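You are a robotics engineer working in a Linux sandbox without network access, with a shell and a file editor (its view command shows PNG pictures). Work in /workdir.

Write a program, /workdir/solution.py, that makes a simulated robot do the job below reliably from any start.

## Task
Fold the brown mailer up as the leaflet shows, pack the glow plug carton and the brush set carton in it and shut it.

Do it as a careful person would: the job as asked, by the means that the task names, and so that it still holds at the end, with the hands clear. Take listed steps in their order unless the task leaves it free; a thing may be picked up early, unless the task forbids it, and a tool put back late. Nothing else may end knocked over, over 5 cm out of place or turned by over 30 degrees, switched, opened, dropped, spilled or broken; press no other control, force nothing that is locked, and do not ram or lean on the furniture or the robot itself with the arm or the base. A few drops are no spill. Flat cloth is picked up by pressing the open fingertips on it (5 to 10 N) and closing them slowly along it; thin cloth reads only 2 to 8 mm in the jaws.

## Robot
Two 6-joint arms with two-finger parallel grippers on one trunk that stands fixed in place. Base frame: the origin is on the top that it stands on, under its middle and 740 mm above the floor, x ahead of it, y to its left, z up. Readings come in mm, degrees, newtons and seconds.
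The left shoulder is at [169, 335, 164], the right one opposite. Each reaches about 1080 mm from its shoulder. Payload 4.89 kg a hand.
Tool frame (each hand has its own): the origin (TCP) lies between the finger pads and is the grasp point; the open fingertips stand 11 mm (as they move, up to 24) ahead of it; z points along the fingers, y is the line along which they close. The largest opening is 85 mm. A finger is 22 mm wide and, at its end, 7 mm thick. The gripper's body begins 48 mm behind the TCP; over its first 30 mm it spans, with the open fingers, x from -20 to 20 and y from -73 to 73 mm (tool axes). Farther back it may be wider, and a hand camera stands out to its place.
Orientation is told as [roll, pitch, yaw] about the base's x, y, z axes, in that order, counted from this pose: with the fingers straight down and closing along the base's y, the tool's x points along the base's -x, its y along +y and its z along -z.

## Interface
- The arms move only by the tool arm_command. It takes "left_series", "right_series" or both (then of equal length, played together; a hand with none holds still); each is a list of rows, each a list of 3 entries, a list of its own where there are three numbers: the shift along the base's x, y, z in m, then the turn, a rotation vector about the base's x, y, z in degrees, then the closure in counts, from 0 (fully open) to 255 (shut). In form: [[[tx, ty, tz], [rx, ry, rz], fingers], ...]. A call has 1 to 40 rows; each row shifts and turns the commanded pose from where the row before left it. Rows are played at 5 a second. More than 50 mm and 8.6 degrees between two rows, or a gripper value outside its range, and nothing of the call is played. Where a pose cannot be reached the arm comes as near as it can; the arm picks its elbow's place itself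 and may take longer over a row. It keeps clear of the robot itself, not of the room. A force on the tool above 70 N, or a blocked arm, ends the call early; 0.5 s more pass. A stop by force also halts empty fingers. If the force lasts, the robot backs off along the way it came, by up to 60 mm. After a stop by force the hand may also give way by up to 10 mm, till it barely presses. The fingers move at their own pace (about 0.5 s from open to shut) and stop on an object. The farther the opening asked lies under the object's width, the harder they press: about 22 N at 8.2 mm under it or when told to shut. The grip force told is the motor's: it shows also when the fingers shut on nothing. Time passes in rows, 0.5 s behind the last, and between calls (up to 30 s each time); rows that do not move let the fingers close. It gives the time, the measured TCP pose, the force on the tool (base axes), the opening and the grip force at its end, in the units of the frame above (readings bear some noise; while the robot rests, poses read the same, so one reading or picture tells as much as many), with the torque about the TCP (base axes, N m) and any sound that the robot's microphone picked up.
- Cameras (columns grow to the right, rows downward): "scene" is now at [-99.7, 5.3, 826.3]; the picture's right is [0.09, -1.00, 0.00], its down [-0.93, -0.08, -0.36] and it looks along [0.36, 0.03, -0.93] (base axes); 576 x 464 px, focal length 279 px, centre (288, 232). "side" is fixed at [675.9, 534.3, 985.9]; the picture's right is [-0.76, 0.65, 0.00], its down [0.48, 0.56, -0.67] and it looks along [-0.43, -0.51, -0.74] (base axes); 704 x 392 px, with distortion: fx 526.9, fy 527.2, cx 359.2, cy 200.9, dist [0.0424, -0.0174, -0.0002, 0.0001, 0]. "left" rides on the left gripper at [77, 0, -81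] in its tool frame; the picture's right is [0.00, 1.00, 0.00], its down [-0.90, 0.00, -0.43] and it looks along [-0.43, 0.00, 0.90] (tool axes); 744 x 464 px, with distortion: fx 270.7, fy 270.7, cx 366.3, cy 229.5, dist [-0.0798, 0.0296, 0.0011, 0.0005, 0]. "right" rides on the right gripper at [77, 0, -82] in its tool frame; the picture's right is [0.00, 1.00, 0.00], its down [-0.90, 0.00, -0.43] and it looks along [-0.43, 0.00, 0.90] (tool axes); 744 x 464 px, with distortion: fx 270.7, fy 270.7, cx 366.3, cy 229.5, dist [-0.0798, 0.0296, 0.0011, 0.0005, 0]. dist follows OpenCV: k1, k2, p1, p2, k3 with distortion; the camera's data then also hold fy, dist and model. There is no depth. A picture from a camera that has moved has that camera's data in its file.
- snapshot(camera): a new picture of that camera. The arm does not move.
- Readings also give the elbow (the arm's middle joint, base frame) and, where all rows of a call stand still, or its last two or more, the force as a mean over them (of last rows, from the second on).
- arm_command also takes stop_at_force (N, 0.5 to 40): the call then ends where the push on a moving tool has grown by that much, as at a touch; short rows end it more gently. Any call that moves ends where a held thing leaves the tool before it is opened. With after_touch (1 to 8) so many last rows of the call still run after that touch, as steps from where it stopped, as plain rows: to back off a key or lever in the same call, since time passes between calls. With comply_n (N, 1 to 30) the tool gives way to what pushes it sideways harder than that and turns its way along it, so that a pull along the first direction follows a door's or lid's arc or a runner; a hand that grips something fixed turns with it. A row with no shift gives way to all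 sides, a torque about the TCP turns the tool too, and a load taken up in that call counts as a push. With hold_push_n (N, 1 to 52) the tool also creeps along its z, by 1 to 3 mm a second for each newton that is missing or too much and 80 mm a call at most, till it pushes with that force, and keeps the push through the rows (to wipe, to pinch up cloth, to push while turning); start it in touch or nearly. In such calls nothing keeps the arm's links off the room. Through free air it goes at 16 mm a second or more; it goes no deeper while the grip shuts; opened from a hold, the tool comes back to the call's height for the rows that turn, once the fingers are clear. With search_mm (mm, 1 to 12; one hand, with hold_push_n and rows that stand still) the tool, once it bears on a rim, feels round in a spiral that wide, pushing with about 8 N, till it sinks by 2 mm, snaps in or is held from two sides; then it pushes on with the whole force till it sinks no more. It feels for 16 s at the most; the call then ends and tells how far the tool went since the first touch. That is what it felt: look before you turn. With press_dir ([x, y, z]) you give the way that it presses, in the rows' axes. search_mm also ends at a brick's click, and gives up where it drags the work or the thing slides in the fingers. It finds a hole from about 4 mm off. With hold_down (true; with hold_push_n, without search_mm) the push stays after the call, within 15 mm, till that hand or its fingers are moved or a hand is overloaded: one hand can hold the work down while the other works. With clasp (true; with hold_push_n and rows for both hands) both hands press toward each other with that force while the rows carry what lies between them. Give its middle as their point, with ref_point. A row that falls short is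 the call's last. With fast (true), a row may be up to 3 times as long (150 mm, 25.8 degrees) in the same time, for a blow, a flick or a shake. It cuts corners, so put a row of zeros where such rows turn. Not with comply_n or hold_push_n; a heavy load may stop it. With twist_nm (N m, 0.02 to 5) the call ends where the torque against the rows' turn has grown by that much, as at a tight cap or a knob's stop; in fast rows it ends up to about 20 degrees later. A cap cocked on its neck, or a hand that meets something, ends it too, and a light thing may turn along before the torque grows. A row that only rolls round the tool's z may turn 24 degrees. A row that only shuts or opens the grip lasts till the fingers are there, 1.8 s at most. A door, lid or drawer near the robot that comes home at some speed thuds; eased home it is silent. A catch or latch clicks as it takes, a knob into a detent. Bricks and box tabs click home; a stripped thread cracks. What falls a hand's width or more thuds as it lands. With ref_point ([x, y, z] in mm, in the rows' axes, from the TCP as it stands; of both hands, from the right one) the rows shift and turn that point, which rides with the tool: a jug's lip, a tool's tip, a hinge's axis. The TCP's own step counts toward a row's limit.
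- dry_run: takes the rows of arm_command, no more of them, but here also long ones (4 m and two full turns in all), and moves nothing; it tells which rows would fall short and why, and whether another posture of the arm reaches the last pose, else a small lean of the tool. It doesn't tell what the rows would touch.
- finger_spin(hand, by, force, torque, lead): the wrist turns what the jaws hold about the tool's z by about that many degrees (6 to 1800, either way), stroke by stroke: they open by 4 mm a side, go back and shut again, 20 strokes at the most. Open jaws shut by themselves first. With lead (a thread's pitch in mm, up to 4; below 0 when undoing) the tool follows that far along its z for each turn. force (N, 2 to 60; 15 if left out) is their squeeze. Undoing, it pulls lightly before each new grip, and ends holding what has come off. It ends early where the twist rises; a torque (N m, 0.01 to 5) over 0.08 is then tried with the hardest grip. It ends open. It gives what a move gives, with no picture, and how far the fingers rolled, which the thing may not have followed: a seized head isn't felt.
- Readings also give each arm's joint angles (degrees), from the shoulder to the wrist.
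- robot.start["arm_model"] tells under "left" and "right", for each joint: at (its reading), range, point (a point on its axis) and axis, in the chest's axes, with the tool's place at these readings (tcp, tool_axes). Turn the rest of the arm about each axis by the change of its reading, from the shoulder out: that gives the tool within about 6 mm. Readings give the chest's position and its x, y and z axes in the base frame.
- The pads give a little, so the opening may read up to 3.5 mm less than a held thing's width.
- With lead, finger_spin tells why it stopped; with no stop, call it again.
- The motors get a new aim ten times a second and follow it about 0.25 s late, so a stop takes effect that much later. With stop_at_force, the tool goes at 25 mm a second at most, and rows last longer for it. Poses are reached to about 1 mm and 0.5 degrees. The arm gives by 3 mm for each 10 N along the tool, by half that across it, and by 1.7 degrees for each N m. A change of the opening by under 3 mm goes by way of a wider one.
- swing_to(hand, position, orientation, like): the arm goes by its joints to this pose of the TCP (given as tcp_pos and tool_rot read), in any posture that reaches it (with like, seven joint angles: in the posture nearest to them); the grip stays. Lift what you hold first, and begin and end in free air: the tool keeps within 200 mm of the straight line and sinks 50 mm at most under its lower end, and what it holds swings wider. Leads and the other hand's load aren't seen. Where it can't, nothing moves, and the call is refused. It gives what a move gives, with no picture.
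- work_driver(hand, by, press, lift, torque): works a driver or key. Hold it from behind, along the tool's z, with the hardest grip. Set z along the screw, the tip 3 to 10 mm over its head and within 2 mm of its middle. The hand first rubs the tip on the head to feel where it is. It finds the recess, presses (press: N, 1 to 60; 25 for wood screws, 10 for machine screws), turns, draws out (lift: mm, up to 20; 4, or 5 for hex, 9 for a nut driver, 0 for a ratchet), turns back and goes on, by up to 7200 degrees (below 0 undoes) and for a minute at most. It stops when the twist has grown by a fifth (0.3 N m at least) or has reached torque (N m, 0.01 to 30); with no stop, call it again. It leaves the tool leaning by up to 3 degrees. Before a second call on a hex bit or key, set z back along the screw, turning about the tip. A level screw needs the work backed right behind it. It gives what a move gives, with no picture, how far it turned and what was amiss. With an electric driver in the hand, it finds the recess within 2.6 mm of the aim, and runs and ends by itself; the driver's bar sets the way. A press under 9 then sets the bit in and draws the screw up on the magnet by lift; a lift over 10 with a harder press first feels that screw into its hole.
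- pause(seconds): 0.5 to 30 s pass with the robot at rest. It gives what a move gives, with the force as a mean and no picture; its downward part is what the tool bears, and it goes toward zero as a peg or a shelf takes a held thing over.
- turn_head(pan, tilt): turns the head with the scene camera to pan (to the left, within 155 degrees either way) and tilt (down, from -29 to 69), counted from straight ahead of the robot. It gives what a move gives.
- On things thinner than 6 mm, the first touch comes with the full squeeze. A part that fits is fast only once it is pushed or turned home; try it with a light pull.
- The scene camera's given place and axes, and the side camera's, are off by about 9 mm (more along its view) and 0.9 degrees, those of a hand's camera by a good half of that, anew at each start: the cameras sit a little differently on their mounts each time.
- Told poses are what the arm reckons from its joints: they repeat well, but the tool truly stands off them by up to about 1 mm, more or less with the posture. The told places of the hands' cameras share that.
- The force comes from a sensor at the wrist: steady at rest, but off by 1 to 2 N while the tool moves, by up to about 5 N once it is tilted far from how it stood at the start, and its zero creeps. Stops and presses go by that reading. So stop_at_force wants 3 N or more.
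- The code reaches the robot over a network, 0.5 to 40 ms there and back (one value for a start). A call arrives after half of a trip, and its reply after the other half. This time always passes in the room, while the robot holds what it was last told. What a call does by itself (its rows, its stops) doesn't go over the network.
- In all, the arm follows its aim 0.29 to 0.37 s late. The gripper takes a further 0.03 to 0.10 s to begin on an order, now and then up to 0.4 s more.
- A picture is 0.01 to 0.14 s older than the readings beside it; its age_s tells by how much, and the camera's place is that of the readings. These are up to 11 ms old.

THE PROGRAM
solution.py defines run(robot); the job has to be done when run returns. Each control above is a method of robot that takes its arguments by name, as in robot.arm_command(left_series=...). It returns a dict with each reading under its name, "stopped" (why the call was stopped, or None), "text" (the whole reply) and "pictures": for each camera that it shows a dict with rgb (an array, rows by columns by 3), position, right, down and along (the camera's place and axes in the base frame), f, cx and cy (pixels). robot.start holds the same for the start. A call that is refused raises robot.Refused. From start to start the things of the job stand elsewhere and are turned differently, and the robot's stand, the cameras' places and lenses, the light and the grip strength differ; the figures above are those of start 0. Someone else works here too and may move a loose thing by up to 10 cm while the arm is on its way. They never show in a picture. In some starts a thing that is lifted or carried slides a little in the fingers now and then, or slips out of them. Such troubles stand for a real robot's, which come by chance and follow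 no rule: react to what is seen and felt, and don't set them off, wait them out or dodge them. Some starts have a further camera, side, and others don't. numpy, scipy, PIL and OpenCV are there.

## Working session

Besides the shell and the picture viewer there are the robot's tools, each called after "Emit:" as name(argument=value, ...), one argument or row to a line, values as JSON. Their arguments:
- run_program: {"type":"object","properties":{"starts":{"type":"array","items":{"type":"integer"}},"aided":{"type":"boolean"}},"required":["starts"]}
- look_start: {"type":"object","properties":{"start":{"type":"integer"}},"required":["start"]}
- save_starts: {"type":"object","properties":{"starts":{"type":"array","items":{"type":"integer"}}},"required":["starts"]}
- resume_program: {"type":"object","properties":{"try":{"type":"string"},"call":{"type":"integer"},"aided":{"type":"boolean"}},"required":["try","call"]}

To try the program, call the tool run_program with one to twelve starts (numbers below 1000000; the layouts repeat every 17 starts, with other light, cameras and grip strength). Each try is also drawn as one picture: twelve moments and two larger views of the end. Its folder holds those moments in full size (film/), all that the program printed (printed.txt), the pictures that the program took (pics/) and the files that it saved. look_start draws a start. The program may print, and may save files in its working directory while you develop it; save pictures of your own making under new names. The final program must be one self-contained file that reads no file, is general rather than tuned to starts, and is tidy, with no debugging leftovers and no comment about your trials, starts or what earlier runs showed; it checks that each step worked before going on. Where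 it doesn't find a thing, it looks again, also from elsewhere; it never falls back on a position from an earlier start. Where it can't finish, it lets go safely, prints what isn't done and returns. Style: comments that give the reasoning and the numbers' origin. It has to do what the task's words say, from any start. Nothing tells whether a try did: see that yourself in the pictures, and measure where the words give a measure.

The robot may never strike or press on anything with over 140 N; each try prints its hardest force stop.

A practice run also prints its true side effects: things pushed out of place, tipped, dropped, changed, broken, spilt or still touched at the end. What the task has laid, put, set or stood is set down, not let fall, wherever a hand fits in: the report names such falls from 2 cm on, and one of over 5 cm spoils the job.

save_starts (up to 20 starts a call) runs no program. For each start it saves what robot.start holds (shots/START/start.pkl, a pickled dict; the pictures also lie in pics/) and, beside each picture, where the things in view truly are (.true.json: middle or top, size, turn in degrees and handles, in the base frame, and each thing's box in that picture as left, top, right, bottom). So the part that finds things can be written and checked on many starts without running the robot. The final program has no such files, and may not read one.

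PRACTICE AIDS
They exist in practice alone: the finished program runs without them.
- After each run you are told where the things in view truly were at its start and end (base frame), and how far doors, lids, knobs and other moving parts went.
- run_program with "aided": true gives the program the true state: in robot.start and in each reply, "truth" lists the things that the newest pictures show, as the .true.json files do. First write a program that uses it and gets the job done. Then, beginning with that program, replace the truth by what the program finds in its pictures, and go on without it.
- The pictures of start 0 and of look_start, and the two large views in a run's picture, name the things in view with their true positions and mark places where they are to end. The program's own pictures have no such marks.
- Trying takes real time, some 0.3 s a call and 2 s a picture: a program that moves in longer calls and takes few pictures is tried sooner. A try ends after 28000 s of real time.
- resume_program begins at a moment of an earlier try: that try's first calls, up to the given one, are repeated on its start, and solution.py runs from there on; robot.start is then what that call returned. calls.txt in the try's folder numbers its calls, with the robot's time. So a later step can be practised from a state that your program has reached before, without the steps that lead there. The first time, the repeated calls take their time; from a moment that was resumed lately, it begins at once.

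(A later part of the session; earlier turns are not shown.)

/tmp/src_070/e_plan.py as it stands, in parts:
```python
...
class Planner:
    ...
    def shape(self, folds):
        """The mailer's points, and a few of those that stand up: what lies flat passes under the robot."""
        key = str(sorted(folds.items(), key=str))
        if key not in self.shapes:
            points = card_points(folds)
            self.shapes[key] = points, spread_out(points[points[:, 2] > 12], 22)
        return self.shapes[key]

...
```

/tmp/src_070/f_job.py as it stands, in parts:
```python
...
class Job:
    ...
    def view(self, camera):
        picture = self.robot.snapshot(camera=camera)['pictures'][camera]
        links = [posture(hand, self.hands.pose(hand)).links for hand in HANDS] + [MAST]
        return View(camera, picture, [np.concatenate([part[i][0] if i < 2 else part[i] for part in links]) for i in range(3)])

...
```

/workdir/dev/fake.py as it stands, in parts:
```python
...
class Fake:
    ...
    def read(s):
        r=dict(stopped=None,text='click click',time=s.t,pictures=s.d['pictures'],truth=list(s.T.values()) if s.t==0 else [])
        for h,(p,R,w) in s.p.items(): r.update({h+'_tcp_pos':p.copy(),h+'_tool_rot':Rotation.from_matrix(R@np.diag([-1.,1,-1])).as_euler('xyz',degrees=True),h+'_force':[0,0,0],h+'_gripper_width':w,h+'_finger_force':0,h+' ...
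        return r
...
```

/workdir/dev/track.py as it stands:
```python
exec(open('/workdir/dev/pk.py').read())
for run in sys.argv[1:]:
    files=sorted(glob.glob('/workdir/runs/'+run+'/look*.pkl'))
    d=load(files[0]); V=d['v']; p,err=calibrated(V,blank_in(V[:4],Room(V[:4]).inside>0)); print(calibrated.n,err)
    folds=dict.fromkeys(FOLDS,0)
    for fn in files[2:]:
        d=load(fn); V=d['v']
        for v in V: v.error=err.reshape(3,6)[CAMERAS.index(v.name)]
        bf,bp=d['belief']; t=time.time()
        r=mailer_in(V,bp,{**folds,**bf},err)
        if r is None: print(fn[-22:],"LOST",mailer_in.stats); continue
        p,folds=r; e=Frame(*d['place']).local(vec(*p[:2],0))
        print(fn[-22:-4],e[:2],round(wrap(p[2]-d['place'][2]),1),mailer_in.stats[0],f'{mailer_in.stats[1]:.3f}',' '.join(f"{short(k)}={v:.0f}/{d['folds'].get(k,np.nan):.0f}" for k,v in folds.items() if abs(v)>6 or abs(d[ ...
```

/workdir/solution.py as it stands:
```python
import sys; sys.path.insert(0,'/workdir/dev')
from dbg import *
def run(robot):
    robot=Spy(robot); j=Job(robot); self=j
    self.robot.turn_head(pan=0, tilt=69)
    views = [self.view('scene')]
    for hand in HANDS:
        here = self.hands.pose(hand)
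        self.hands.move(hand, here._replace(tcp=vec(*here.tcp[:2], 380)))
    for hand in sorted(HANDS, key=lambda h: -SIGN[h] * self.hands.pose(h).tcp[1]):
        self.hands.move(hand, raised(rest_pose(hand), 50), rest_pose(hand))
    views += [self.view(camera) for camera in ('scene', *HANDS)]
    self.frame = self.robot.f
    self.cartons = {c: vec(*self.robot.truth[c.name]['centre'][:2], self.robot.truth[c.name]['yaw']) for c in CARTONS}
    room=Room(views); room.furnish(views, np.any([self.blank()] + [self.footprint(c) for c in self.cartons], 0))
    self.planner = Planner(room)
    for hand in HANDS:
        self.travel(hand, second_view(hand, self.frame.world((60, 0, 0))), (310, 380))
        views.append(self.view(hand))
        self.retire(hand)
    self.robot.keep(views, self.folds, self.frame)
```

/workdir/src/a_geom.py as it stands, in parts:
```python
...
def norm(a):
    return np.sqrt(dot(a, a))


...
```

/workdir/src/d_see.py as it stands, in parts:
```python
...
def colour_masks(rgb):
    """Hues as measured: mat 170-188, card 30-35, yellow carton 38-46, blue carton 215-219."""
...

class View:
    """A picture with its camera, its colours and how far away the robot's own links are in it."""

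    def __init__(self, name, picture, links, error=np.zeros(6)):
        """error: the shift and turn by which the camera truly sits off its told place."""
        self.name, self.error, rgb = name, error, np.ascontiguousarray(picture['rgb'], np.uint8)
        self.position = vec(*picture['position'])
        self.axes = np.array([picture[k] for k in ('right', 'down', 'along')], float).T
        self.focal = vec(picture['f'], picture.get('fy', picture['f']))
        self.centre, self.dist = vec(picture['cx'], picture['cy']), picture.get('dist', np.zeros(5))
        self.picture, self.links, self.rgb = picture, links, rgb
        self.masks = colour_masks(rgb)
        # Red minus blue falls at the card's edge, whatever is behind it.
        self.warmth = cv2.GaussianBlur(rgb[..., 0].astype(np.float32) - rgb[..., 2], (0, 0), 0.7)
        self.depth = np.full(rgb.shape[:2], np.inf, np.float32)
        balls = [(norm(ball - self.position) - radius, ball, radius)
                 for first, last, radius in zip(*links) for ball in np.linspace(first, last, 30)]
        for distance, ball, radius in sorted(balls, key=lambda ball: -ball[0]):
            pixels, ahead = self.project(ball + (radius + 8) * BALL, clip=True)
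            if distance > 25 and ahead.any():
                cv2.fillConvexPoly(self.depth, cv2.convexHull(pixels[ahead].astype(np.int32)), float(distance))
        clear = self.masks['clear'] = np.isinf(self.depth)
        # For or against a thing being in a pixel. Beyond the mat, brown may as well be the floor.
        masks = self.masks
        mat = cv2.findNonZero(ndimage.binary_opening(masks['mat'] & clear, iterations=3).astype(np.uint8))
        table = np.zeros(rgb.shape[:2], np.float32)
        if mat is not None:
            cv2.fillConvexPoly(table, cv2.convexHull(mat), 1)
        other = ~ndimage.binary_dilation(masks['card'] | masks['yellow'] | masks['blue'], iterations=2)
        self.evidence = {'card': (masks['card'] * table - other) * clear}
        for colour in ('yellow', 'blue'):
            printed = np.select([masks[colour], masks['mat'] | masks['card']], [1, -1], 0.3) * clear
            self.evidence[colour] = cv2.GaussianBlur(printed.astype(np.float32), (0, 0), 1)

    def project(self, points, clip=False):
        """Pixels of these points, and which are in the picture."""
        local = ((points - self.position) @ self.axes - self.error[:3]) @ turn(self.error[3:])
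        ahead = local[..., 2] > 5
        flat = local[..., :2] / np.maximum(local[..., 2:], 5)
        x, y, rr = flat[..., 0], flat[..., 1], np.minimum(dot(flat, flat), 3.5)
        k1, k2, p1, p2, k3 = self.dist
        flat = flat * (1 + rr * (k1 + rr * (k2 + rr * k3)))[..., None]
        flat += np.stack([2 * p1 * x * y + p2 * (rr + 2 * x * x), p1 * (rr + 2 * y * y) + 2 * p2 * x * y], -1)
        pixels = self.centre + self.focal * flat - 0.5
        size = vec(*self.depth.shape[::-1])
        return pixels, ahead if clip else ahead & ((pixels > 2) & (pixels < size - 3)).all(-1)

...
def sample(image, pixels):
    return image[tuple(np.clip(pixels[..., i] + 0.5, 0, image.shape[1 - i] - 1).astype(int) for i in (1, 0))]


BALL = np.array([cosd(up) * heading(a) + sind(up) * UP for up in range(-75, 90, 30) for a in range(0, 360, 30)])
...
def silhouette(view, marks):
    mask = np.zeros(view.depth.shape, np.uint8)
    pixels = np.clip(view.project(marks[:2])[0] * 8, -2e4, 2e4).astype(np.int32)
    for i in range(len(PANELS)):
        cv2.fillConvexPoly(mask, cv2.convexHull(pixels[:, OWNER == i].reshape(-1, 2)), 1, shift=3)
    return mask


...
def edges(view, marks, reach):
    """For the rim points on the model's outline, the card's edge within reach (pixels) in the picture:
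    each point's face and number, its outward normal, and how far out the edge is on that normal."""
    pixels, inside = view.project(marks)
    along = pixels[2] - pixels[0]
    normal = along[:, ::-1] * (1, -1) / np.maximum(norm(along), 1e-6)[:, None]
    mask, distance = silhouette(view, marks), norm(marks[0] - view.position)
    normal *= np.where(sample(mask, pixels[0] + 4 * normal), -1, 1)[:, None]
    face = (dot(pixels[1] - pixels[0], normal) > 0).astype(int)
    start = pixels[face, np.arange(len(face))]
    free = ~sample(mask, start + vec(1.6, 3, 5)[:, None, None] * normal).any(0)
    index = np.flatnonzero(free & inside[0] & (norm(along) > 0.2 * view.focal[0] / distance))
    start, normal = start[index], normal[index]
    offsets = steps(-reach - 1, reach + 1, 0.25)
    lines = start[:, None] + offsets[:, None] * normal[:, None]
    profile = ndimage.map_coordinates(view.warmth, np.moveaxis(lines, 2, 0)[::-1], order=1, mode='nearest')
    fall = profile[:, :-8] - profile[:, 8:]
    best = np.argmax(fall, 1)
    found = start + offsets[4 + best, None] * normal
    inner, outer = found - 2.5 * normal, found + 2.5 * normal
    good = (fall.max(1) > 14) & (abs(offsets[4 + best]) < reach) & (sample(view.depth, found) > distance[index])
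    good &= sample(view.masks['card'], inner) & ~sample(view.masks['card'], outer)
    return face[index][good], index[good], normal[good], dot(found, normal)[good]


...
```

```bash
cd /workdir; python3 - <<'EOF'
s=open('src/d_see.py').read()
a=s.index("class View:"); b=s.index("    def project(")
s=s[:a]+'''class View:
    """A picture with its camera, its colours and the pixels that the robot itself hides."""

    def __init__(self, name, picture, links, error=np.zeros(6)):
        """error: the shift and turn by which the camera truly sits off its told place."""
        self.name, self.error, rgb = name, error, np.ascontiguousarray(picture['rgb'], np.uint8)
        self.position, self.shape = vec(*picture['position']), rgb.shape[:2]
        self.axes = np.array([picture[k] for k in ('right', 'down', 'along')], float).T
        self.focal = vec(picture['f'], picture.get('fy', picture['f']))
        self.centre, self.dist = vec(picture['cx'], picture['cy']), picture.get('dist', np.zeros(5))
        self.picture, self.links, self.rgb = picture, links, rgb
        masks = self.masks = colour_masks(rgb)
        # Red minus blue falls sharply at the card's edge, and hardly at a shadow's.
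        self.warmth = cv2.GaussianBlur(rgb[..., 0].astype(np.float32) - rgb[..., 2], (0, 0), 0.7)
        hidden = np.zeros(self.shape, np.uint8)
        for first, last, radius in zip(*links):
            balls = np.linspace(first, last, 30)
            for ball in balls[norm(balls - self.position) > radius + 25]:
                pixels, ahead = self.project(ball + (radius + 8) * BALL, clip=True)
                if ahead.any():
                    cv2.fillConvexPoly(hidden, cv2.convexHull(pixels[ahead].astype(np.int32)), 1)
        clear = masks['clear'] = hidden == 0
        # For or against a thing being in a pixel. Beyond the mat, brown may as well be the floor.
        mat, table = ndimage.binary_erosion(masks['mat'] & clear), np.zeros(self.shape, np.float32)
        wide = cv2.findNonZero(ndimage.binary_opening(mat, iterations=2).astype(np.uint8))
        if wide is not None:
            cv2.fillConvexPoly(table, cv2.convexHull(wide), 1)
        self.evidence = {'card': masks['card'] * clear * table - mat}
        for colour in ('yellow', 'blue'):
            printed = np.select([masks[colour], masks['mat'] | masks['card']], [1, -1], 0.3) * clear
            self.evidence[colour] = cv2.GaussianBlur(printed.astype(np.float32), (0, 0), 1)

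'''+s[b:]
s=s.replace("size = vec(*self.depth.shape[::-1])","size = vec(*self.shape[::-1])").replace("view.depth.shape","view.shape")
s=s.replace(" & (sample(view.depth, found) > distance[index])","").replace("& ~sample(view.masks['card'], outer)","& sample(view.masks['mat'], outer)")
s=s.replace("found - 2.5 * normal, found + 2.5 * normal","found - 3 * normal, found + 3 * normal")
open('src/d_see.py','w').write(s)
EOF
python3 dev/track.py 070_start4 070_start14 > /tmp/o1 & python3 dev/track.py 070_start0 068_start14 >/tmp/o2; wait; cat /tmp/o1 /tmp/o2 | grep -v '^[0-9]* \['
```

```text
070_start4/look057 [ 0.2 -0.4] 0.3 563 0.001  1.9
070_start4/look077 [0.2 0.3] 0.3 554 0.001 front=39/39 1.8
070_start4/look096 [-0.2 -0.3] 0.6 563 0.002 front=88/88 fe+=-20/-21 fe-=-3/-21 1.9
070_start4/look107 [ 0.2 -0.6] 0.6 559 0.002 front=87/88 fe+=-20/-21 fe-=8/-21 1.8
070_start4/look127 [ 0.3 -0.1] 0.6 554 0.003 front=87/88 tuck=41/40 fe+=-20/-20 fe-=6/-20 2.0
070_start4/look155 [ 0.  -0.7] 0.1 399 0.000 front=86/86 back=86/86 tuck=10/16 fe+=-20/-20 be+=-12/-30 fe-=12/-20 be-=-12/-12 2.0
070_start4/look166 [-0.1 -0.4] 0.5 413 0.002 front=86/86 back=85/84 tuck=15/16 fe+=-20/-20 be+=-12/-12 fe-=12/-20 be-=-12/-12 1.7
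70_start14/look058 [-0.4 -0.1] 0.3 369 0.006  2.1
70_start14/look066 [-0.8 -0.3] -0.4 363 0.005 w-=-8/0 1.9
70_start14/look086 [-0.2  0.6] -0.4 353 0.007 tuck=40/39 1.6
70_start14/look097 [-0.1  0.3] -0.7 513 0.002 tuck=42/39 2.0
70_start14/look117 [-0.8 -0.8] -0.7 502 0.001 front=41/nan tuck=42/39 1.9
70_start14/look136 [-0.3 -0.4] 0.0 535 0.002 front=88/152 tuck=43/39 fe+=-22/-23 fe-=-22/-23 1.8
70_start14/look164 [-0.9 -0.4] -0.4 454 0.002 front=88/87 back=85/86 tuck=13/14 fe+=-22/-23 be+=6/-11 fe-=-20/-23 be-=-10/-11 1.9
070_start0/look061 [1.  0.5] -0.8 495 0.001  2.2
070_start0/look072 [1.1 0.6] -0.7 333 0.000  1.8
070_start0/look091 [1.  0.5] -0.8 491 0.001  2.1
070_start0/look112 [ 1.1 -0.2] -0.7 498 0.001 front=38/38 1.7
070_start0/look132 [ 0.5 -0.2] -0.1 576 0.000 front=89/89 fe+=-24/-24 fe-=-23/-24 1.9
070_start0/look143 [ 2.4 -0.6] -0.5 439 0.000 front=88/89 fe+=-25/-24 fe-=-23/-24 1.9
070_start0/look169 [ 1.7 -1. ] -0.8 417 0.001 front=88/88 back=10/-0 lid=-20/0 tuck=21/nan fe+=-24/-24 fe-=-23/-24 1.7
070_start0/look186 [ 1.7 -0.4] -0.8 431 0.001 front=88/88 back=10/-0 lid=-20/0 tuck=20/nan fe+=-25/-24 fe-=-23/-24 1.8
070_start0/look203 [ 1.3 -0.9] 0.2 429 0.000 front=88/88 lid=-9/0 tuck=20/nan fe+=-25/-24 fe-=-23/-24 1.7
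070_start0/look214 [-0.3  0.6] -0.4 538 0.002 front=87/88 tuck=8/1 fe+=-24/-24 fe-=-24/-24 1.8
070_start0/look229 [-0.2  1.2] -0.2 544 0.002 front=87/88 fe+=-24/-24 fe-=-24/-24 2.0
070_start0/look239 [-0.6  0.8] -0.3 539 0.002 front=87/88 fe+=-24/-24 fe-=-24/-24 1.7
070_start0/look249 [-0.1  1.3] -0.2 532 0.002 front=87/88 fe+=-24/-24 fe-=-24/-24 1.8
68_start14/look056 [-0.1 -0.3] 0.3 260 0.001  1.7
68_start14/look063 [-0.4 -0.1] -0.6 249 0.000  1.5
68_start14/look085 [-0.9  0.4] -0.6 241 0.000 tuck=7/1 1.4
68_start14/look107 [-0.2  0.1] -0.7 243 0.000  1.4
68_start14/look133 [-0.4  0.2] -0.6 239 0.000  1.4
68_start14/look159 [ 0.5 -0.1] -0.6 227 0.000 w-=8/0 1.6
68_start14/look183 [-0.2 -0.3] -0.2 216 0.000 w-=9/0 1.5
68_start14/look204 [-0.8 -0.3] -0.5 202 0.001 tuck=29/29 1.4
68_start14/look206 [-0.8 -0.1] -0.5 200 0.001 tuck=29/29 1.3
68_start14/look208 [-0.8 -0.2] -0.5 201 0.000 tuck=29/29 1.4
```

```bash
cd /workdir; grep -n "" runs/070_start4/log.txt | sed -n '136,156p;167,215p' | cut -d: -f2- | grep -v dry_run | cut -c1-170
```

```text
#129 263s r36 tip[  -0.6 -207.2   98.4] F[0.2 0.9 0.1] w72.0 oF[-0.2 -0.7  0.8] el117 j7 -144 
#130 266s r13 tip[  -0.3 -177.     6.2] F[-2.4 10.5 36.9] w77.6 oF[-0.3 -0.6  0.5] el126 j7 -141 
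#132 270s l19 tip[279.7  -0.1  79.4] F[-0.1 -0.7  0.6] w45.2 oF[-3.3 10.6 36.9] el146 j7 -32 
#133 273s l9 tip[237.2  -1.5  24.1] F[ 3.3 -2.9  6.5] w2.9 oF[-2.7 10.  36.5] el152 j7 -22 
#134 277s l17 tip[-24.   -0.3 181.5] F[ 2.5 -1.1 -1.4] w3.2 oF[-3.2  9.3 36.3] el98 j7 47 
#135 pause {'seconds': 3}
#136 scene tuck=-13 o-=-2 fe-=-20 lid=6 front=88 back=111 fe+=-20 at[200.0, -53.0, 3.0] 71 tilt1
#137 282s l6 tip[128.9  -2.8 181.3] F[-1.  -0.5 -0.9] w2.9 oF[-2.5  8.5 37.4] el122 j7 23 
#138 284s l5 tip[128.2  -2.1 252.5] F[ 0.1 -0.1 -0.1] w30.0 oF[-2.1  7.7 36.7] el114 j7 23 
#139 scene fe-=-20 tuck=10 front=88 back=56 at[200.0, -53.0, 2.0] 70 tilt0
#141 285s l4 tip[214.    9.8 237.9] F[ 0.4  0.  -0.3] w0.0 oF[-2.9  7.2 36.5] el122 j7 10 
#142 287s l3 tip[214.6   9.1 108.4] F[ 2.3 -1.7  3.3] w0.0 oF[-1.7  6.6 35.9] el138 j7 10 
#143 294s l33 tip[12.1  8.  34.4] F[12.8  4.5 29.1] w0.0 oF[-2.5  3.8 35.2] el124 j7 38 
#144 pause {'seconds': 6}
#145 scene back=149 front=86 be-=-30 fe-=-20 be+=-30 at[200.0, -58.0, 2.0] 72 tilt0
#146 304s l16 tip[112.1   7.5 258.8] F[-0.  -0.2 -0.1] w0.0 oF[-3.3  3.1 34.7] el112 j7 27 
#148 308s l17 tip[385.8  20.8 280.9] F[-0.2 -0.5  0.2] w0.0 oF[-3.1  3.4 34.7] el122 j7 40 
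#149 309s r3 tip[  -2.6 -188.3   35.5] F[-0.8  1.1  0.8] w72.0 oF[-0.3 -1.1  0. ] el123 j7 -143 stopped in row 3 (right hand): the held thing left the tool
#159 331s r6 tip[28.8 12.9 26.7] F[-1.2  0.5 -0.2] w2.9 oF[-0.4 -0.3  0.9] el137 j7 92 
#160 332s r1 tip[29.1 12.8 25.9] F[-0.6  1.  -0.2] w2.9 oF[-0.4 -0.7  0.7] el137 j7 92 
#161 334s r5 tip[24.6 15.  96.8] F[-0.1  1.2 -0.2] w30.0 oF[-0.8 -0.6  0.6] el132 j7 92 
#163 337s r13 tip[-214.6 -175.5  280.5] F[-0.6 -0.4  2.1] w0.0 oF[-0.6 -0.7 -0.3] el122 j7 40 
#164 scene tuck=16 fe-=-20 be+=-12 back=84 front=86 at[252.0, 0.0, 2.0] 50 tilt0
#165 left tuck=16 fe-=-20 be+=-12 back=84 front=86 at[252.0, 0.0, 2.0] 50 tilt0
#166 right tuck=16 fe-=-20 be+=-12 back=84 front=86 at[252.0, 0.0, 2.0] 50 tilt0
#166 look fe-=-20 be+=-12 front=86 fe+=-20 be-=-12 back=84 tuck=16 at[252.   0.  50.]
#168 342s l21 tip[-90.7  51.1 129.7] F[0.  0.3 0.3] w32.0 oF[-0.5 -0.2  1.8] el119 j7 22 
#169 344s l7 tip[-54.7  50.9   8.2] F[0.3 0.1 0.2] w32.0 oF[-0.5 -0.3  1.8] el130 j7 17 
#170 345s l1 tip[-54.7  51.    7.2] F[0.2 0.4 0.3] w2.9 oF[-0.3  0.   2.6] el130 j7 17 
#171 347s l4 tip[-54.5  50.4   7.1] F[ 2.6  6.6 25.8] w2.9 oF[-1.  -0.7  2.4] el130 j7 17 
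#173 352s r24 tip[  72.7 -196.2   76.3] F[ 0.1 -0.3  2.8] w0.0 oF[ 1.7  6.4 25.1] el119 j7 -52 
#174 353s r2 tip[  93.1 -149.6   27.6] F[-0.3 -0.9  2.6] w0.0 oF[ 1.6  5.6 24.5] el122 j7 -45 
#175 357s r17 tip[ 27.  -57.3  30.7] F[-0.7 -1.1  2.2] w0.0 oF[-0.8  4.3 25.9] el137 j7 -39 
#176 pause {'seconds': 6}
#177 scene be-=151 front=90 fe+=-20 back=80 fe-=-20 be+=-12 at[252.0, -2.0, 2.0] 50 tilt0
#178 366s r7 tip[   3.9 -156.    79.6] F[-0.1 -0.2  2.1] w0.0 oF[-0.1  2.6 23.2] el131 j7 -56 
#180 369s r11 tip[ -99.6 -178.5   90.8] F[-1.1  0.2  1.5] w0.0 oF[-0.3  2.5 23.6] el138 j7 -54 
#181 370s r2 tip[ -90.6 -149.1   27.7] F[-0.4  0.2  1.4] w0.0 oF[-0.5  2.6 22.5] el144 j7 -49 
#182 374s r17 tip[-22.3 -57.9  28.3] F[-0.2 -1.   1. ] w0.0 oF[-0.8  0.9 21.7] el139 j7 -28 
#183 pause {'seconds': 6}
#184 scene fe-=152 front=90 fe+=-20 be-=89 back=80 be+=-12 at[253.0, -2.0, 2.0] 50 tilt0
#185 382s r7 tip[ -30.2 -139.    91.4] F[-0.7  0.3  0.8] w0.0 oF[ 0.   1.2 20. ] el132 j7 -41 
#186 384s l7 tip[-52.9  54.6  12.9] F[-0.  -1.2  0.1] w3.2 oF[-1.2  0.5  1.3] el135 j7 18 
#187 scene front=89 fe+=-20 fe-=89 o+=5 be-=89 back=80 be+=-12 at[251.0, 0.0, 14.0] 49 tilt7
#189 387s r11 tip[ -14.8 -253.1  107.5] F[-0.9 -0.5  1.1] w0.0 oF[ 0.  -0.4 -0.2] el122 j7 -48 
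#190 389s r7 tip[ -15.  -228.    10.7] F[-0.3 -4.4  1.2] w0.0 oF[-0.   3.5 -0.3] el130 j7 -45 
#191 391s l7 tip[-54.7  49.2   5.7] F[ 2.3  8.1 28. ] w3.2 oF[-0.4 -2.2  0.8] el131 j7 17 
#192 394s r11 tip[ -16.3 -117.6   93.9] F[-1.3 -1.   0.8] w30.0 oF[ 2.3  7.3 29. ] el131 j7 -32 
#193 397s r10 tip[-16.7 -85.6  51.6] F[-0.7  1.6  4.2] w30.4 oF[ 1.5  6.3 29.6] el136 j7 -18 
#194 scene t-=69 fe-=90 i-=70 o-=90 front=90 fe+=-20 be-=90 back=82 be+=-11 at[252.0, -1.0, 2.0] 50 tilt0
#195 399s r8 tip[ 32.6 -79.4  26.2] F[-0.5  0.3  2.9] w34.5 oF[ 1.1  5.4 26.6] el149 j7 -14 
#196 402s r9 tip[ 33.7 -87.3  28.2] F[ 0.7 -3.9 -2.8] w9.6 oF[ 1.3  5.9 29. ] el150 j7 -15 
#197 scene be-=90 i-=112 o-=90 t-=68 fe-=90 front=91 fe+=-20 back=82 at[252.0, -1.0, 3.0] 50 tilt2
#198 404s r5 tip[ 34.5 -87.6  22.6] F[-3.3 -1.8 32.8] w9.2 oF[ 1.7  4.7 26.7] el150 j7 -15 
#199 405s r3 tip[ 34.4 -87.4  21.9] F[-2.5 -1.4 44.7] w9.2 oF[ 1.3  3.9 25.1] el150 j7 -15 
#200 406s r3 tip[ 34.4 -87.3  18.6] F[-6.3 -0.6 53.7] w9.2 oF[ 2.1  6.5 29. ] el150 j7 -15 
#201 409s r7 tip[-11.1 -86.5  99.9] F[-0.7  0.4  0.1] w30.4 oF[ 1.3  4.1 24.3] el131 j7 -14 
#202 scene front=90 t-=74 fe+=-20 i-=105 o-=90 fe-=90 be-=90 back=82 at[252.0, -1.0, 2.0] 50 tilt0
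```

```bash
cd /workdir; sed -n '150,260p' runs/070_start0/log.txt | grep -v "dry_run\|scene\| left \| right " | cut -c1-200 | grep -B7 -A1 "stopped" | head -60
```

```text
#145 261s l27 tip[  2.7 -42.1 100.2] F[-0.5 -0.   1. ] w0.0 oF[-0.1  0.9 -0.5] el110 j7 -28 
#146 264s l14 tip[ 20.  -42.1   3.1] F[ 3.7 -9.2 36.1] w0.0 oF[ 0.4  1.5 -0.2] el116 j7 -26 
#147 265s l3 tip[ 19.9 -42.1   3.1] F[-1.4 -8.4 35.4] w0.0 oF[ 0.4  1.3 -0.2] el116 j7 -26 
#152 272s r30 tip[301.5 -40.7  99.1] F[ 0.3 -0.2  0.5] w0.0 oF[-3.6 -7.4 34.6] el142 j7 80 
#153 274s r5 tip[300.9 -41.5  11.6] F[0.1 0.4 0. ] w0.0 oF[-3.9 -7.  34.5] el150 j7 79 
#154 276s r6 tip[300.7 -41.7   0.1] F[0.8 1.6 3.7] w0.0 oF[-3.6 -6.9 34.3] el151 j7 80 
#155 277s r6 tip[294.  -41.6   0.2] F[17.6  1.6  4.8] w0.0 oF[-4.  -7.2 34.4] el151 j7 77 
#156 279s r13 tip[288.9 -41.5  24.5] F[ 0.2  0.7 -0.1] w0.0 oF[-0.9 -0.6  4.3] el149 j7 81 stopped in row 8 (left hand): the force on the tool passed its limit at 70 N (the readings are from after the
#157 280s l1 tip[ 18.6 -40.6   3.2] F[-7.  -4.5 32. ] w0.0 oF[ 0.   0.2 -0.1] el117 j7 -26 
--
#221 421s l6 tip[277.7  -0.1 102.4] F[ 0.3 -0.5 -0.2] w0.0 oF[-5.3  8.1 34.7] el126 j7 -50 
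#222 424s r6 tip[  -1.  -203.7   80.8] F[-1.6 -0.4 -0.9] w85.2 oF[ 0.3 -0.4 -0.6] el126 j7 -124 
#224 429s l22 tip[281.7 124.1 281.3] F[ 1.2 -0.7 -0.6] w0.0 oF[-0.6 -0.7 -1. ] el122 j7 40 
#226 437s r35 tip[-203.5 -281.9  282.8] F[-0.2 -0.6 -0.8] w0.0 oF[ 1.1 -0.4 -1.2] el122 j7 40 
#229 look fe+=-24 front=88 fe-=-24 at[216.  20.  50.]
#231 440s r14 tip[  1.9  -0.4 100.8] F[-0.9 -0.1  0.9] w0.0 oF[ 0.5 -0.5 -0.9] el129 j7 94 
#232 444s r14 tip[19.4 -0.4  2.4] F[-8.1 -0.8 29.1] w0.0 oF[ 0.6 -0.1 -0.8] el132 j7 94 
#233 445s r3 tip[23.8  0.9  3.5] F[-0.9 -1.1  2.5] w0.0 oF[ 1.1  0.  -1.1] el132 j7 94 stopped in row 3 (right hand): the force on the tool passed its limit at 78 N (the readings are from after the st
#234 447s r6 tip[ 7.5  0.7 90.5] F[-1.4 -0.  -0.4] w0.0 oF[ 1.6  0.  -1.5] el129 j7 94 
#236 450s r14 tip[-203.1 -281.   280.8] F[-0.4  0.7 -0.7] w0.0 oF[ 1.4  0.1 -1. ] el122 j7 39 
#239 look fe+=-24 front=88 fe-=-24 at[218.  24.  50.]
#241 458s r34 tip[  2.7   1.6 101.1] F[-1.4  0.1  0.4] w0.0 oF[ 1.2 -0.2 -1.2] el128 j7 -86 
#242 462s r14 tip[20.5  1.2  2.5] F[-9.3 -0.4 31.4] w0.0 oF[ 1.4  0.3 -0.5] el131 j7 -86 
#243 463s r3 tip[22.3  1.5  3.4] F[-0.9 -0.1  3.3] w0.0 oF[ 1.8 -0.2 -0.6] el131 j7 -86 stopped in row 3 (right hand): the force on the tool passed its limit at 70 N (the readings are from after the s
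#244 465s r6 tip[ 6.6  1.1 90.6] F[-0.5 -0.2  0. ] w0.0 oF[ 1.6 -0.1 -1.1] el128 j7 -86 
```

```bash
cd /workdir; grep -l "fork" runs/*/solution.py | tail -3; f=$(grep -l "fork" runs/*/solution.py | tail -1); cat $f; tail -32 $(dirname $f)/log.txt | cut -c1-200
```

```text
runs/051_start12/solution.py
runs/052_start12/solution.py
runs/053_start12/solution.py
import sys; sys.path.insert(0,'/workdir/dev')
from dbg import *
def run(robot):
    robot=Spy(robot); j=Job(robot); j.look(); H=j.hands
    robot.show=True
    f=j.frame; H.aim['right']=raised(H.pose('right'),-5)
    p=fork_pose(f,0,108); j.travel('left',withdrawn(p,70)); H.move('left',p,step=10)
    H.move('left',*[fork_pose(f,*a) for a in ((15,115),(30,120),(45,123))],step=8,swing=4); j.look()
    for lid,tuck in ((56,123),(64,118),(72,110),(79,101)):
        H.move('left',fork_pose(f,lid,tuck),step=8,swing=4); j.look()
    for z in (71,67,63,60):
        H.move('left',f.tip((-20,0,z),90,38),step=3); j.look()
    H.wait(5); H.move('left',f.tip((-20,0,150),90,38),step=10); j.look(); j.retire('left'); j.let_go('right'); H.wait(10); j.look()
#2 498s l9 tip[ 65.   -0.3 218.3] F[-0.8  0.7  0.2] w38.0 oF[-3.5 -0.5 16.9] el95 j7 -59 
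#3 500s l7 tip[ 37.2  -0.6 155.9] F[-0.7  1.9  1.9] w38.0 oF[-3.  -1.3 16.9] el105 j7 -58 
#4 503s l10 tip[-10.3  -0.7 114.8] F[-1.3  1.1  6.4] w39.6 oF[-3.1 -1.4 16.8] el124 j7 -42 
#5 scene w-=91 tuck=117 t-=90 lid=41 o-=90 w+=94 front=91 t+=88 back=91 i+=92 at[271.0, 23.0, 2.0] 1 tilt0
#6 504s l2 tip[-17.3  -1.  103.6] F[ 0.5 -3.8  5. ] w39.6 oF[-2.9 -1.3 16.6] el128 j7 -39 
#7 scene w-=91 t-=90 tuck=116 lid=52 o-=90 w+=94 front=91 back=91 i+=92 at[271.0, 23.0, 2.0] 1 tilt0
#8 505s l1 tip[-23.   -0.8  96.5] F[1.9 0.4 4. ] w39.6 oF[-2.7 -1.3 16.5] el128 j7 -39 
#9 scene t-=90 w-=91 tuck=111 lid=60 o-=90 front=91 w+=94 back=91 i+=92 at[271.0, 23.0, 2.0] 1 tilt0
#10 506s l2 tip[-28.7  -0.9  89. ] F[ 0.7 -0.4  2. ] w38.4 oF[-0.8 -0.5  3. ] el128 j7 -40 stopped in row 2 (left hand): the held thing left the tool
#11 507s r1 tip[  2.9 -97.4  65.6] F[-3.6 -2.6 13.9] w0.0 oF[0.2 0.1 1.8] el143 j7 -60 
#12 508s l1 tip[-28.6  -0.8  89.4] F[ 0.8 -1.5  3. ] w38.4 oF[-4.  -2.2 14.3] el127 j7 -40 
#13 scene t-=90 w-=91 tuck=105 lid=69 o-=90 front=91 w+=94 t+=88 back=91 i+=92 at[271.0, 23.0, 2.0] 1 tilt0
#14 509s l1 tip[-32.4   0.2  82.1] F[2.  0.3 3.3] w38.4 oF[-3.6 -1.9 14. ] el128 j7 -41 
#15 scene t-=90 w-=91 lid=77 tuck=101 o-=90 front=91 w+=94 t+=88 back=91 i+=92 at[271.0, 23.0, 2.0] 1 tilt0
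#16 512s l6 tip[-20.8   0.3  72. ] F[-4.3  0.8  3.8] w39.2 oF[ 0.7 -0.7 13.5] el127 j7 -42 
#17 scene t-=90 lid=93 w-=91 tuck=86 o-=90 front=91 t+=88 w+=94 back=84 i+=92 at[274.0, 24.0, 2.0] 0 tilt0
#18 513s l2 tip[-22.8  -1.1  68.2] F[-1.6  0.4  3. ] w37.6 oF[ 0.4 -0.6 13.2] el128 j7 -42 
#19 scene t-=90 lid=96 w-=91 o-=90 tuck=83 front=91 t+=88 w+=94 back=84 i+=92 at[274.0, 24.0, 2.0] -1 tilt0
#20 514s l2 tip[-23.2  -1.5  67. ] F[-0.2  0.2  1.5] w37.6 oF[-0.6 -0.2  2.7] el128 j7 -42 stopped in row 2 (left hand): the held thing left the tool
#21 515s r1 tip[  4.1 -97.5  65.7] F[ 0.  -0.6 12.3] w0.0 oF[-0.2  0.3  1.1] el142 j7 -60 
#22 516s l2 tip[-22.9  -1.4  65.4] F[-0.3  1.2  6.1] w38.0 oF[-0.2 -0.9 12. ] el128 j7 -42 
#23 scene t-=90 lid=98 w-=91 o-=90 tuck=81 front=91 t+=88 back=84 w+=94 i+=92 at[274.0, 24.0, 2.0] -1 tilt0
#24 517s l1 tip[-21.4  -1.4  64.3] F[ 1.4  2.2 11. ] w39.2 oF[-0.1 -0.6 12.2] el128 j7 -42 
#25 scene t-=90 lid=98 w-=91 o-=90 tuck=81 front=91 t+=88 back=84 w+=94 i+=92 at[274.0, 24.0, 2.0] -1 tilt0
#26 pause {'seconds': 5}
#27 525s l9 tip[-22.9  -1.4 149.8] F[-0.7 -0.   0.3] w37.6 oF[-0.4 -0.9 12.4] el120 j7 -42 
#28 scene t-=90 w-=91 o-=90 lid=83 tuck=94 back=84 front=91 t+=88 w+=94 i+=92 at[274.0, 24.0, 2.0] -1 tilt0
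#29 528s l10 tip[ 21.3 275.9 257. ] F[-0.6 -0.2 -0.1] w0.0 oF[-0.4 -1.4 13.3] el124 j7 -93 
#30 530s r5 tip[   4.9 -151.9  256.8] F[-0.4  0.2 -0.3] w0.0 oF[-1.  -0.2  0.3] el124 j7 -70 
#31 532s r6 tip[  31.9 -323.7  257.3] F[-0.5  0.6  0.7] w0.0 oF[-0.8 -0.6  0.2] el124 j7 -93 
#32 pause {'seconds': 10}
#33 scene t+=88 w+=94 i+=92 t-=90 w-=91 o-=90 lid=83 tuck=94 back=84 front=91 at[274.0, 24.0, 2.0] -1 tilt0
```

```bash
cd /workdir; for r in 051 052; do tail -n 9 runs/${r}_start12/solution.py | cut -c1-220; grep scene runs/${r}_start12/log.txt | tail -8 | cut -c1-150; done; ls -d runs/05[4-6]*; tail -5 runs/054*/solution.py | cut -c1-200
```

```text
        j.sweep(hand,*wing_sweep(goal.side(s))); j.retire(hand); j.unclamp(OTHER[hand],s); j.look()
    f=j.frame
    j.hold('right',rim_hold(f),12); j.look()
    p=fork_pose(f,0,112); j.travel('left',raised(p,70)); H.move('left',p,step=10); j.look()
    for lid,tuck in ((15,114),(30,115),(45,115),(58,112),(66,108),(74,102),(80,98)):
        H.move('left',fork_pose(f,lid,tuck),step=8); j.look()
    for z in (71,68,65,62):
        H.move('left',f.tip((-18,0,z),90,46),step=3); j.look()
    H.wait(5); H.move('left',f.tip((-18,0,150),90,46),step=10); j.look(); j.retire('left'); j.let_go('right'); H.wait(10); j.look(); robot.snapshot(camera='side')
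#51 scene tuck=125 lid=31 w-=91 t-=90 o-=90 i-=90 fe-=90 be-=90 w+=94 t+=88 front=91 back=91 at[224.0, -40.0, 2.0] -35 tilt0
#53 scene lid=57 tuck=127 w-=91 t-=90 o-=90 i-=90 fe-=90 be-=90 w+=94 front=91 back=91 t+=88 at[223.0, -39.0, 2.0] -35 tilt1
#55 scene lid=68 tuck=121 t-=90 w-=91 fe-=90 o-=90 i-=90 front=91 be-=90 w+=94 back=91 t+=88 at[224.0, -40.0, 8.0] -35 tilt7
#57 scene lid=70 tuck=119 t-=90 w-=91 fe-=90 o-=90 i-=90 front=91 be-=90 w+=94 back=91 t+=88 at[224.0, -40.0, 8.0] -34 tilt7
#59 scene lid=71 tuck=117 t-=90 w-=91 fe-=90 o-=90 i-=90 front=91 be-=90 w+=94 back=91 t+=88 at[224.0, -40.0, 7.0] -34 tilt6
#61 scene lid=73 tuck=115 t-=90 w-=91 fe-=90 o-=90 i-=90 front=91 be-=90 back=91 w+=94 t+=88 at[224.0, -40.0, 7.0] -34 tilt6
#66 scene w-=91 t-=90 tuck=82 fe-=90 o-=90 i-=90 lid=44 be-=90 w+=94 front=91 t+=88 back=91 at[239.0, -49.0, 2.0] -35 tilt0
#71 scene w-=91 t-=90 lid=44 be-=90 o-=90 i-=90 back=91 tuck=82 fe-=90 w+=94 t+=88 at[239.0, -49.0, 2.0] -35 tilt0
    robot.show=True
    f=j.frame
    j.hold('right',rim_hold(f),22); j.look()
    p=fork_pose(f,0,108); j.travel('left',withdrawn(p,70)); H.move('left',p,step=10); j.look()
    for lid,tuck in ((15,111),(30,113),(45,113),(58,112),(66,108),(74,102),(80,98)):
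        H.move('left',fork_pose(f,lid,tuck),step=8,swing=4); j.look()
    for z in (71,67,63,60):
        H.move('left',f.tip((-18,0,z),90,44),step=3); j.look()
    H.wait(5); H.move('left',f.tip((-18,0,150),90,44),step=10); j.look(); j.retire('left'); j.let_go('right'); H.wait(10); j.look(); robot.snapshot(camera='side')
#26 scene t-=90 w-=91 tuck=99 lid=58 o-=90 front=84 w+=94 t+=88 back=91 i+=92 o+=90
#28 scene t-=90 w-=91 tuck=99 lid=58 o-=90 front=84 w+=94 t+=88 back=91 i+=92 o+=90
#30 scene lid=58 t-=90 w-=91 tuck=99 o-=90 front=84 w+=94 back=91 t+=88 i+=92 o+=90
#32 scene lid=58 t-=90 w-=91 tuck=99 o-=90 front=84 w+=94 back=91 t+=88 i+=92 o+=90
#34 scene lid=58 t-=90 w-=91 tuck=99 o-=90 front=84 w+=94 back=91 t+=88 i+=92 o+=90
#36 scene lid=58 t-=90 w-=91 tuck=100 o-=90 front=84 w+=94 back=91 t+=88 i+=92 o+=90
#41 scene w-=91 t-=90 tuck=82 o-=90 lid=44 w+=94 back=86 front=84 t+=88 i+=92 o+=90 at[271.0, 23.0, 2.0] 1 tilt0
#46 scene w+=94 t+=88 o+=90 w-=91 i+=92 t-=90 tuck=82 lid=44 o-=90 back=86 front=84 at[271.0, 23.0, 2.0] 1 tilt0
runs/054_start12
runs/055_start12
runs/056_start12
    f=j.frame; H.aim['right']=raised(H.pose('right'),-5); H.opening['left']=38; H.settle('left')
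    H.move('left',f.tip((-20,0,100),90,38),f.tip((-25,0,100),90,0)); j.look()
    for x,z in ((-30,80),(-35,72),(-38,68),(-41,65),(-43,61),(-45,57)):
        H.move('left',f.tip((x,0,z),90,0),step=3); j.look()
    H.wait(20); j.look(); H.move('left',f.tip((-45,0,150),90,0),step=10); j.look(); robot.snapshot(camera='left'); H.wait(10); j.look()
```

```bash
cd /workdir; cut -c1-170 runs/054_start12/log.txt | tail -19
```

```text
#6 515s l1 tip[-34.2  -0.1  80.4] F[0.3 0.4 0.9] w0.0 oF[ 0.4 -0.9 13.3] el127 j7 -42 
#7 scene t-=90 w-=91 tuck=89 lid=89 o-=90 i-=90 front=91 t+=88 i+=92 back=84 o+=90 at[277.0, 23.0, 2.0] -2 tilt0
#8 517s l4 tip[-41.1  -2.   72.3] F[1.2 0.6 1.5] w0.0 oF[ 0.4 -1.1 13.3] el128 j7 -41 
#9 scene t-=90 w-=91 tuck=85 o-=90 lid=94 i-=90 front=91 t+=88 i+=92 back=84 o+=90 at[277.0, 23.0, 2.0] -2 tilt0
#10 518s l2 tip[-43.5  -2.2  68.5] F[ 0.4 -0.2  2. ] w0.0 oF[ 0.3 -0.9 13.6] el128 j7 -41 
#11 scene t-=90 w-=91 tuck=83 o-=90 i-=90 lid=96 front=91 t+=88 i+=92 back=84 o+=90 at[277.0, 23.0, 2.0] -2 tilt0
#12 519s l2 tip[-46.6  -2.4  65.7] F[3.  0.3 2.6] w0.0 oF[ 0.  -1.  13.4] el129 j7 -40 
#13 scene t-=90 w-=91 tuck=82 o-=90 front=91 i-=90 lid=97 t+=88 i+=92 o+=90 back=84 at[277.0, 23.0, 2.0] -2 tilt0
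#14 520s l2 tip[-47.8  -2.7  63.4] F[ 3.1 -1.5  5.9] w0.0 oF[ 0.3 -0.9 13.2] el129 j7 -40 
#15 scene t-=90 front=90 tuck=81 w-=91 o-=90 i-=90 lid=98 t+=87 i+=92 o+=90 back=84 at[277.0, 24.0, 2.0] -1 tilt0
#16 521s l2 tip[-48.4  -2.8  62.3] F[ 5.4  1.5 13.8] w0.0 oF[ 0.2 -0.7 13.3] el130 j7 -40 
#17 scene t-=90 front=89 tuck=82 w-=91 o-=90 i-=90 lid=98 t+=87 i+=92 o+=90 back=85 at[277.0, 24.0, 2.0] -1 tilt0
#18 pause {'seconds': 20}
#19 scene t-=90 front=88 tuck=81 w-=91 o-=90 i-=90 lid=98 t+=87 i+=92 o+=90 back=85 at[276.0, 24.0, 2.0] -1 tilt0
#20 545s l10 tip[-50.4  -2.2 149.9] F[-0.2 -0.3  0.2] w0.0 oF[-0.6 -0.5 13.4] el122 j7 -40 
#21 scene t-=90 w-=91 o-=90 i-=90 lid=80 tuck=94 back=85 front=88 t+=87 i+=92 o+=90 at[276.0, 24.0, 2.0] -1 tilt0
#22 left t-=90 w-=91 o-=90 be-=90 lid=80 tuck=94 back=85 front=88 t+=87 w+=94 fe+=89 i+=92 o+=90 at[276.0, 24.0, 2.0] -1 tilt0
#23 pause {'seconds': 10}
#24 scene t-=90 w-=91 o-=90 be-=90 lid=80 tuck=94 back=85 front=87 t+=87 w+=94 fe+=89 i+=92 o+=90 at[276.0, 24.0, 2.0] -1 tilt0
```

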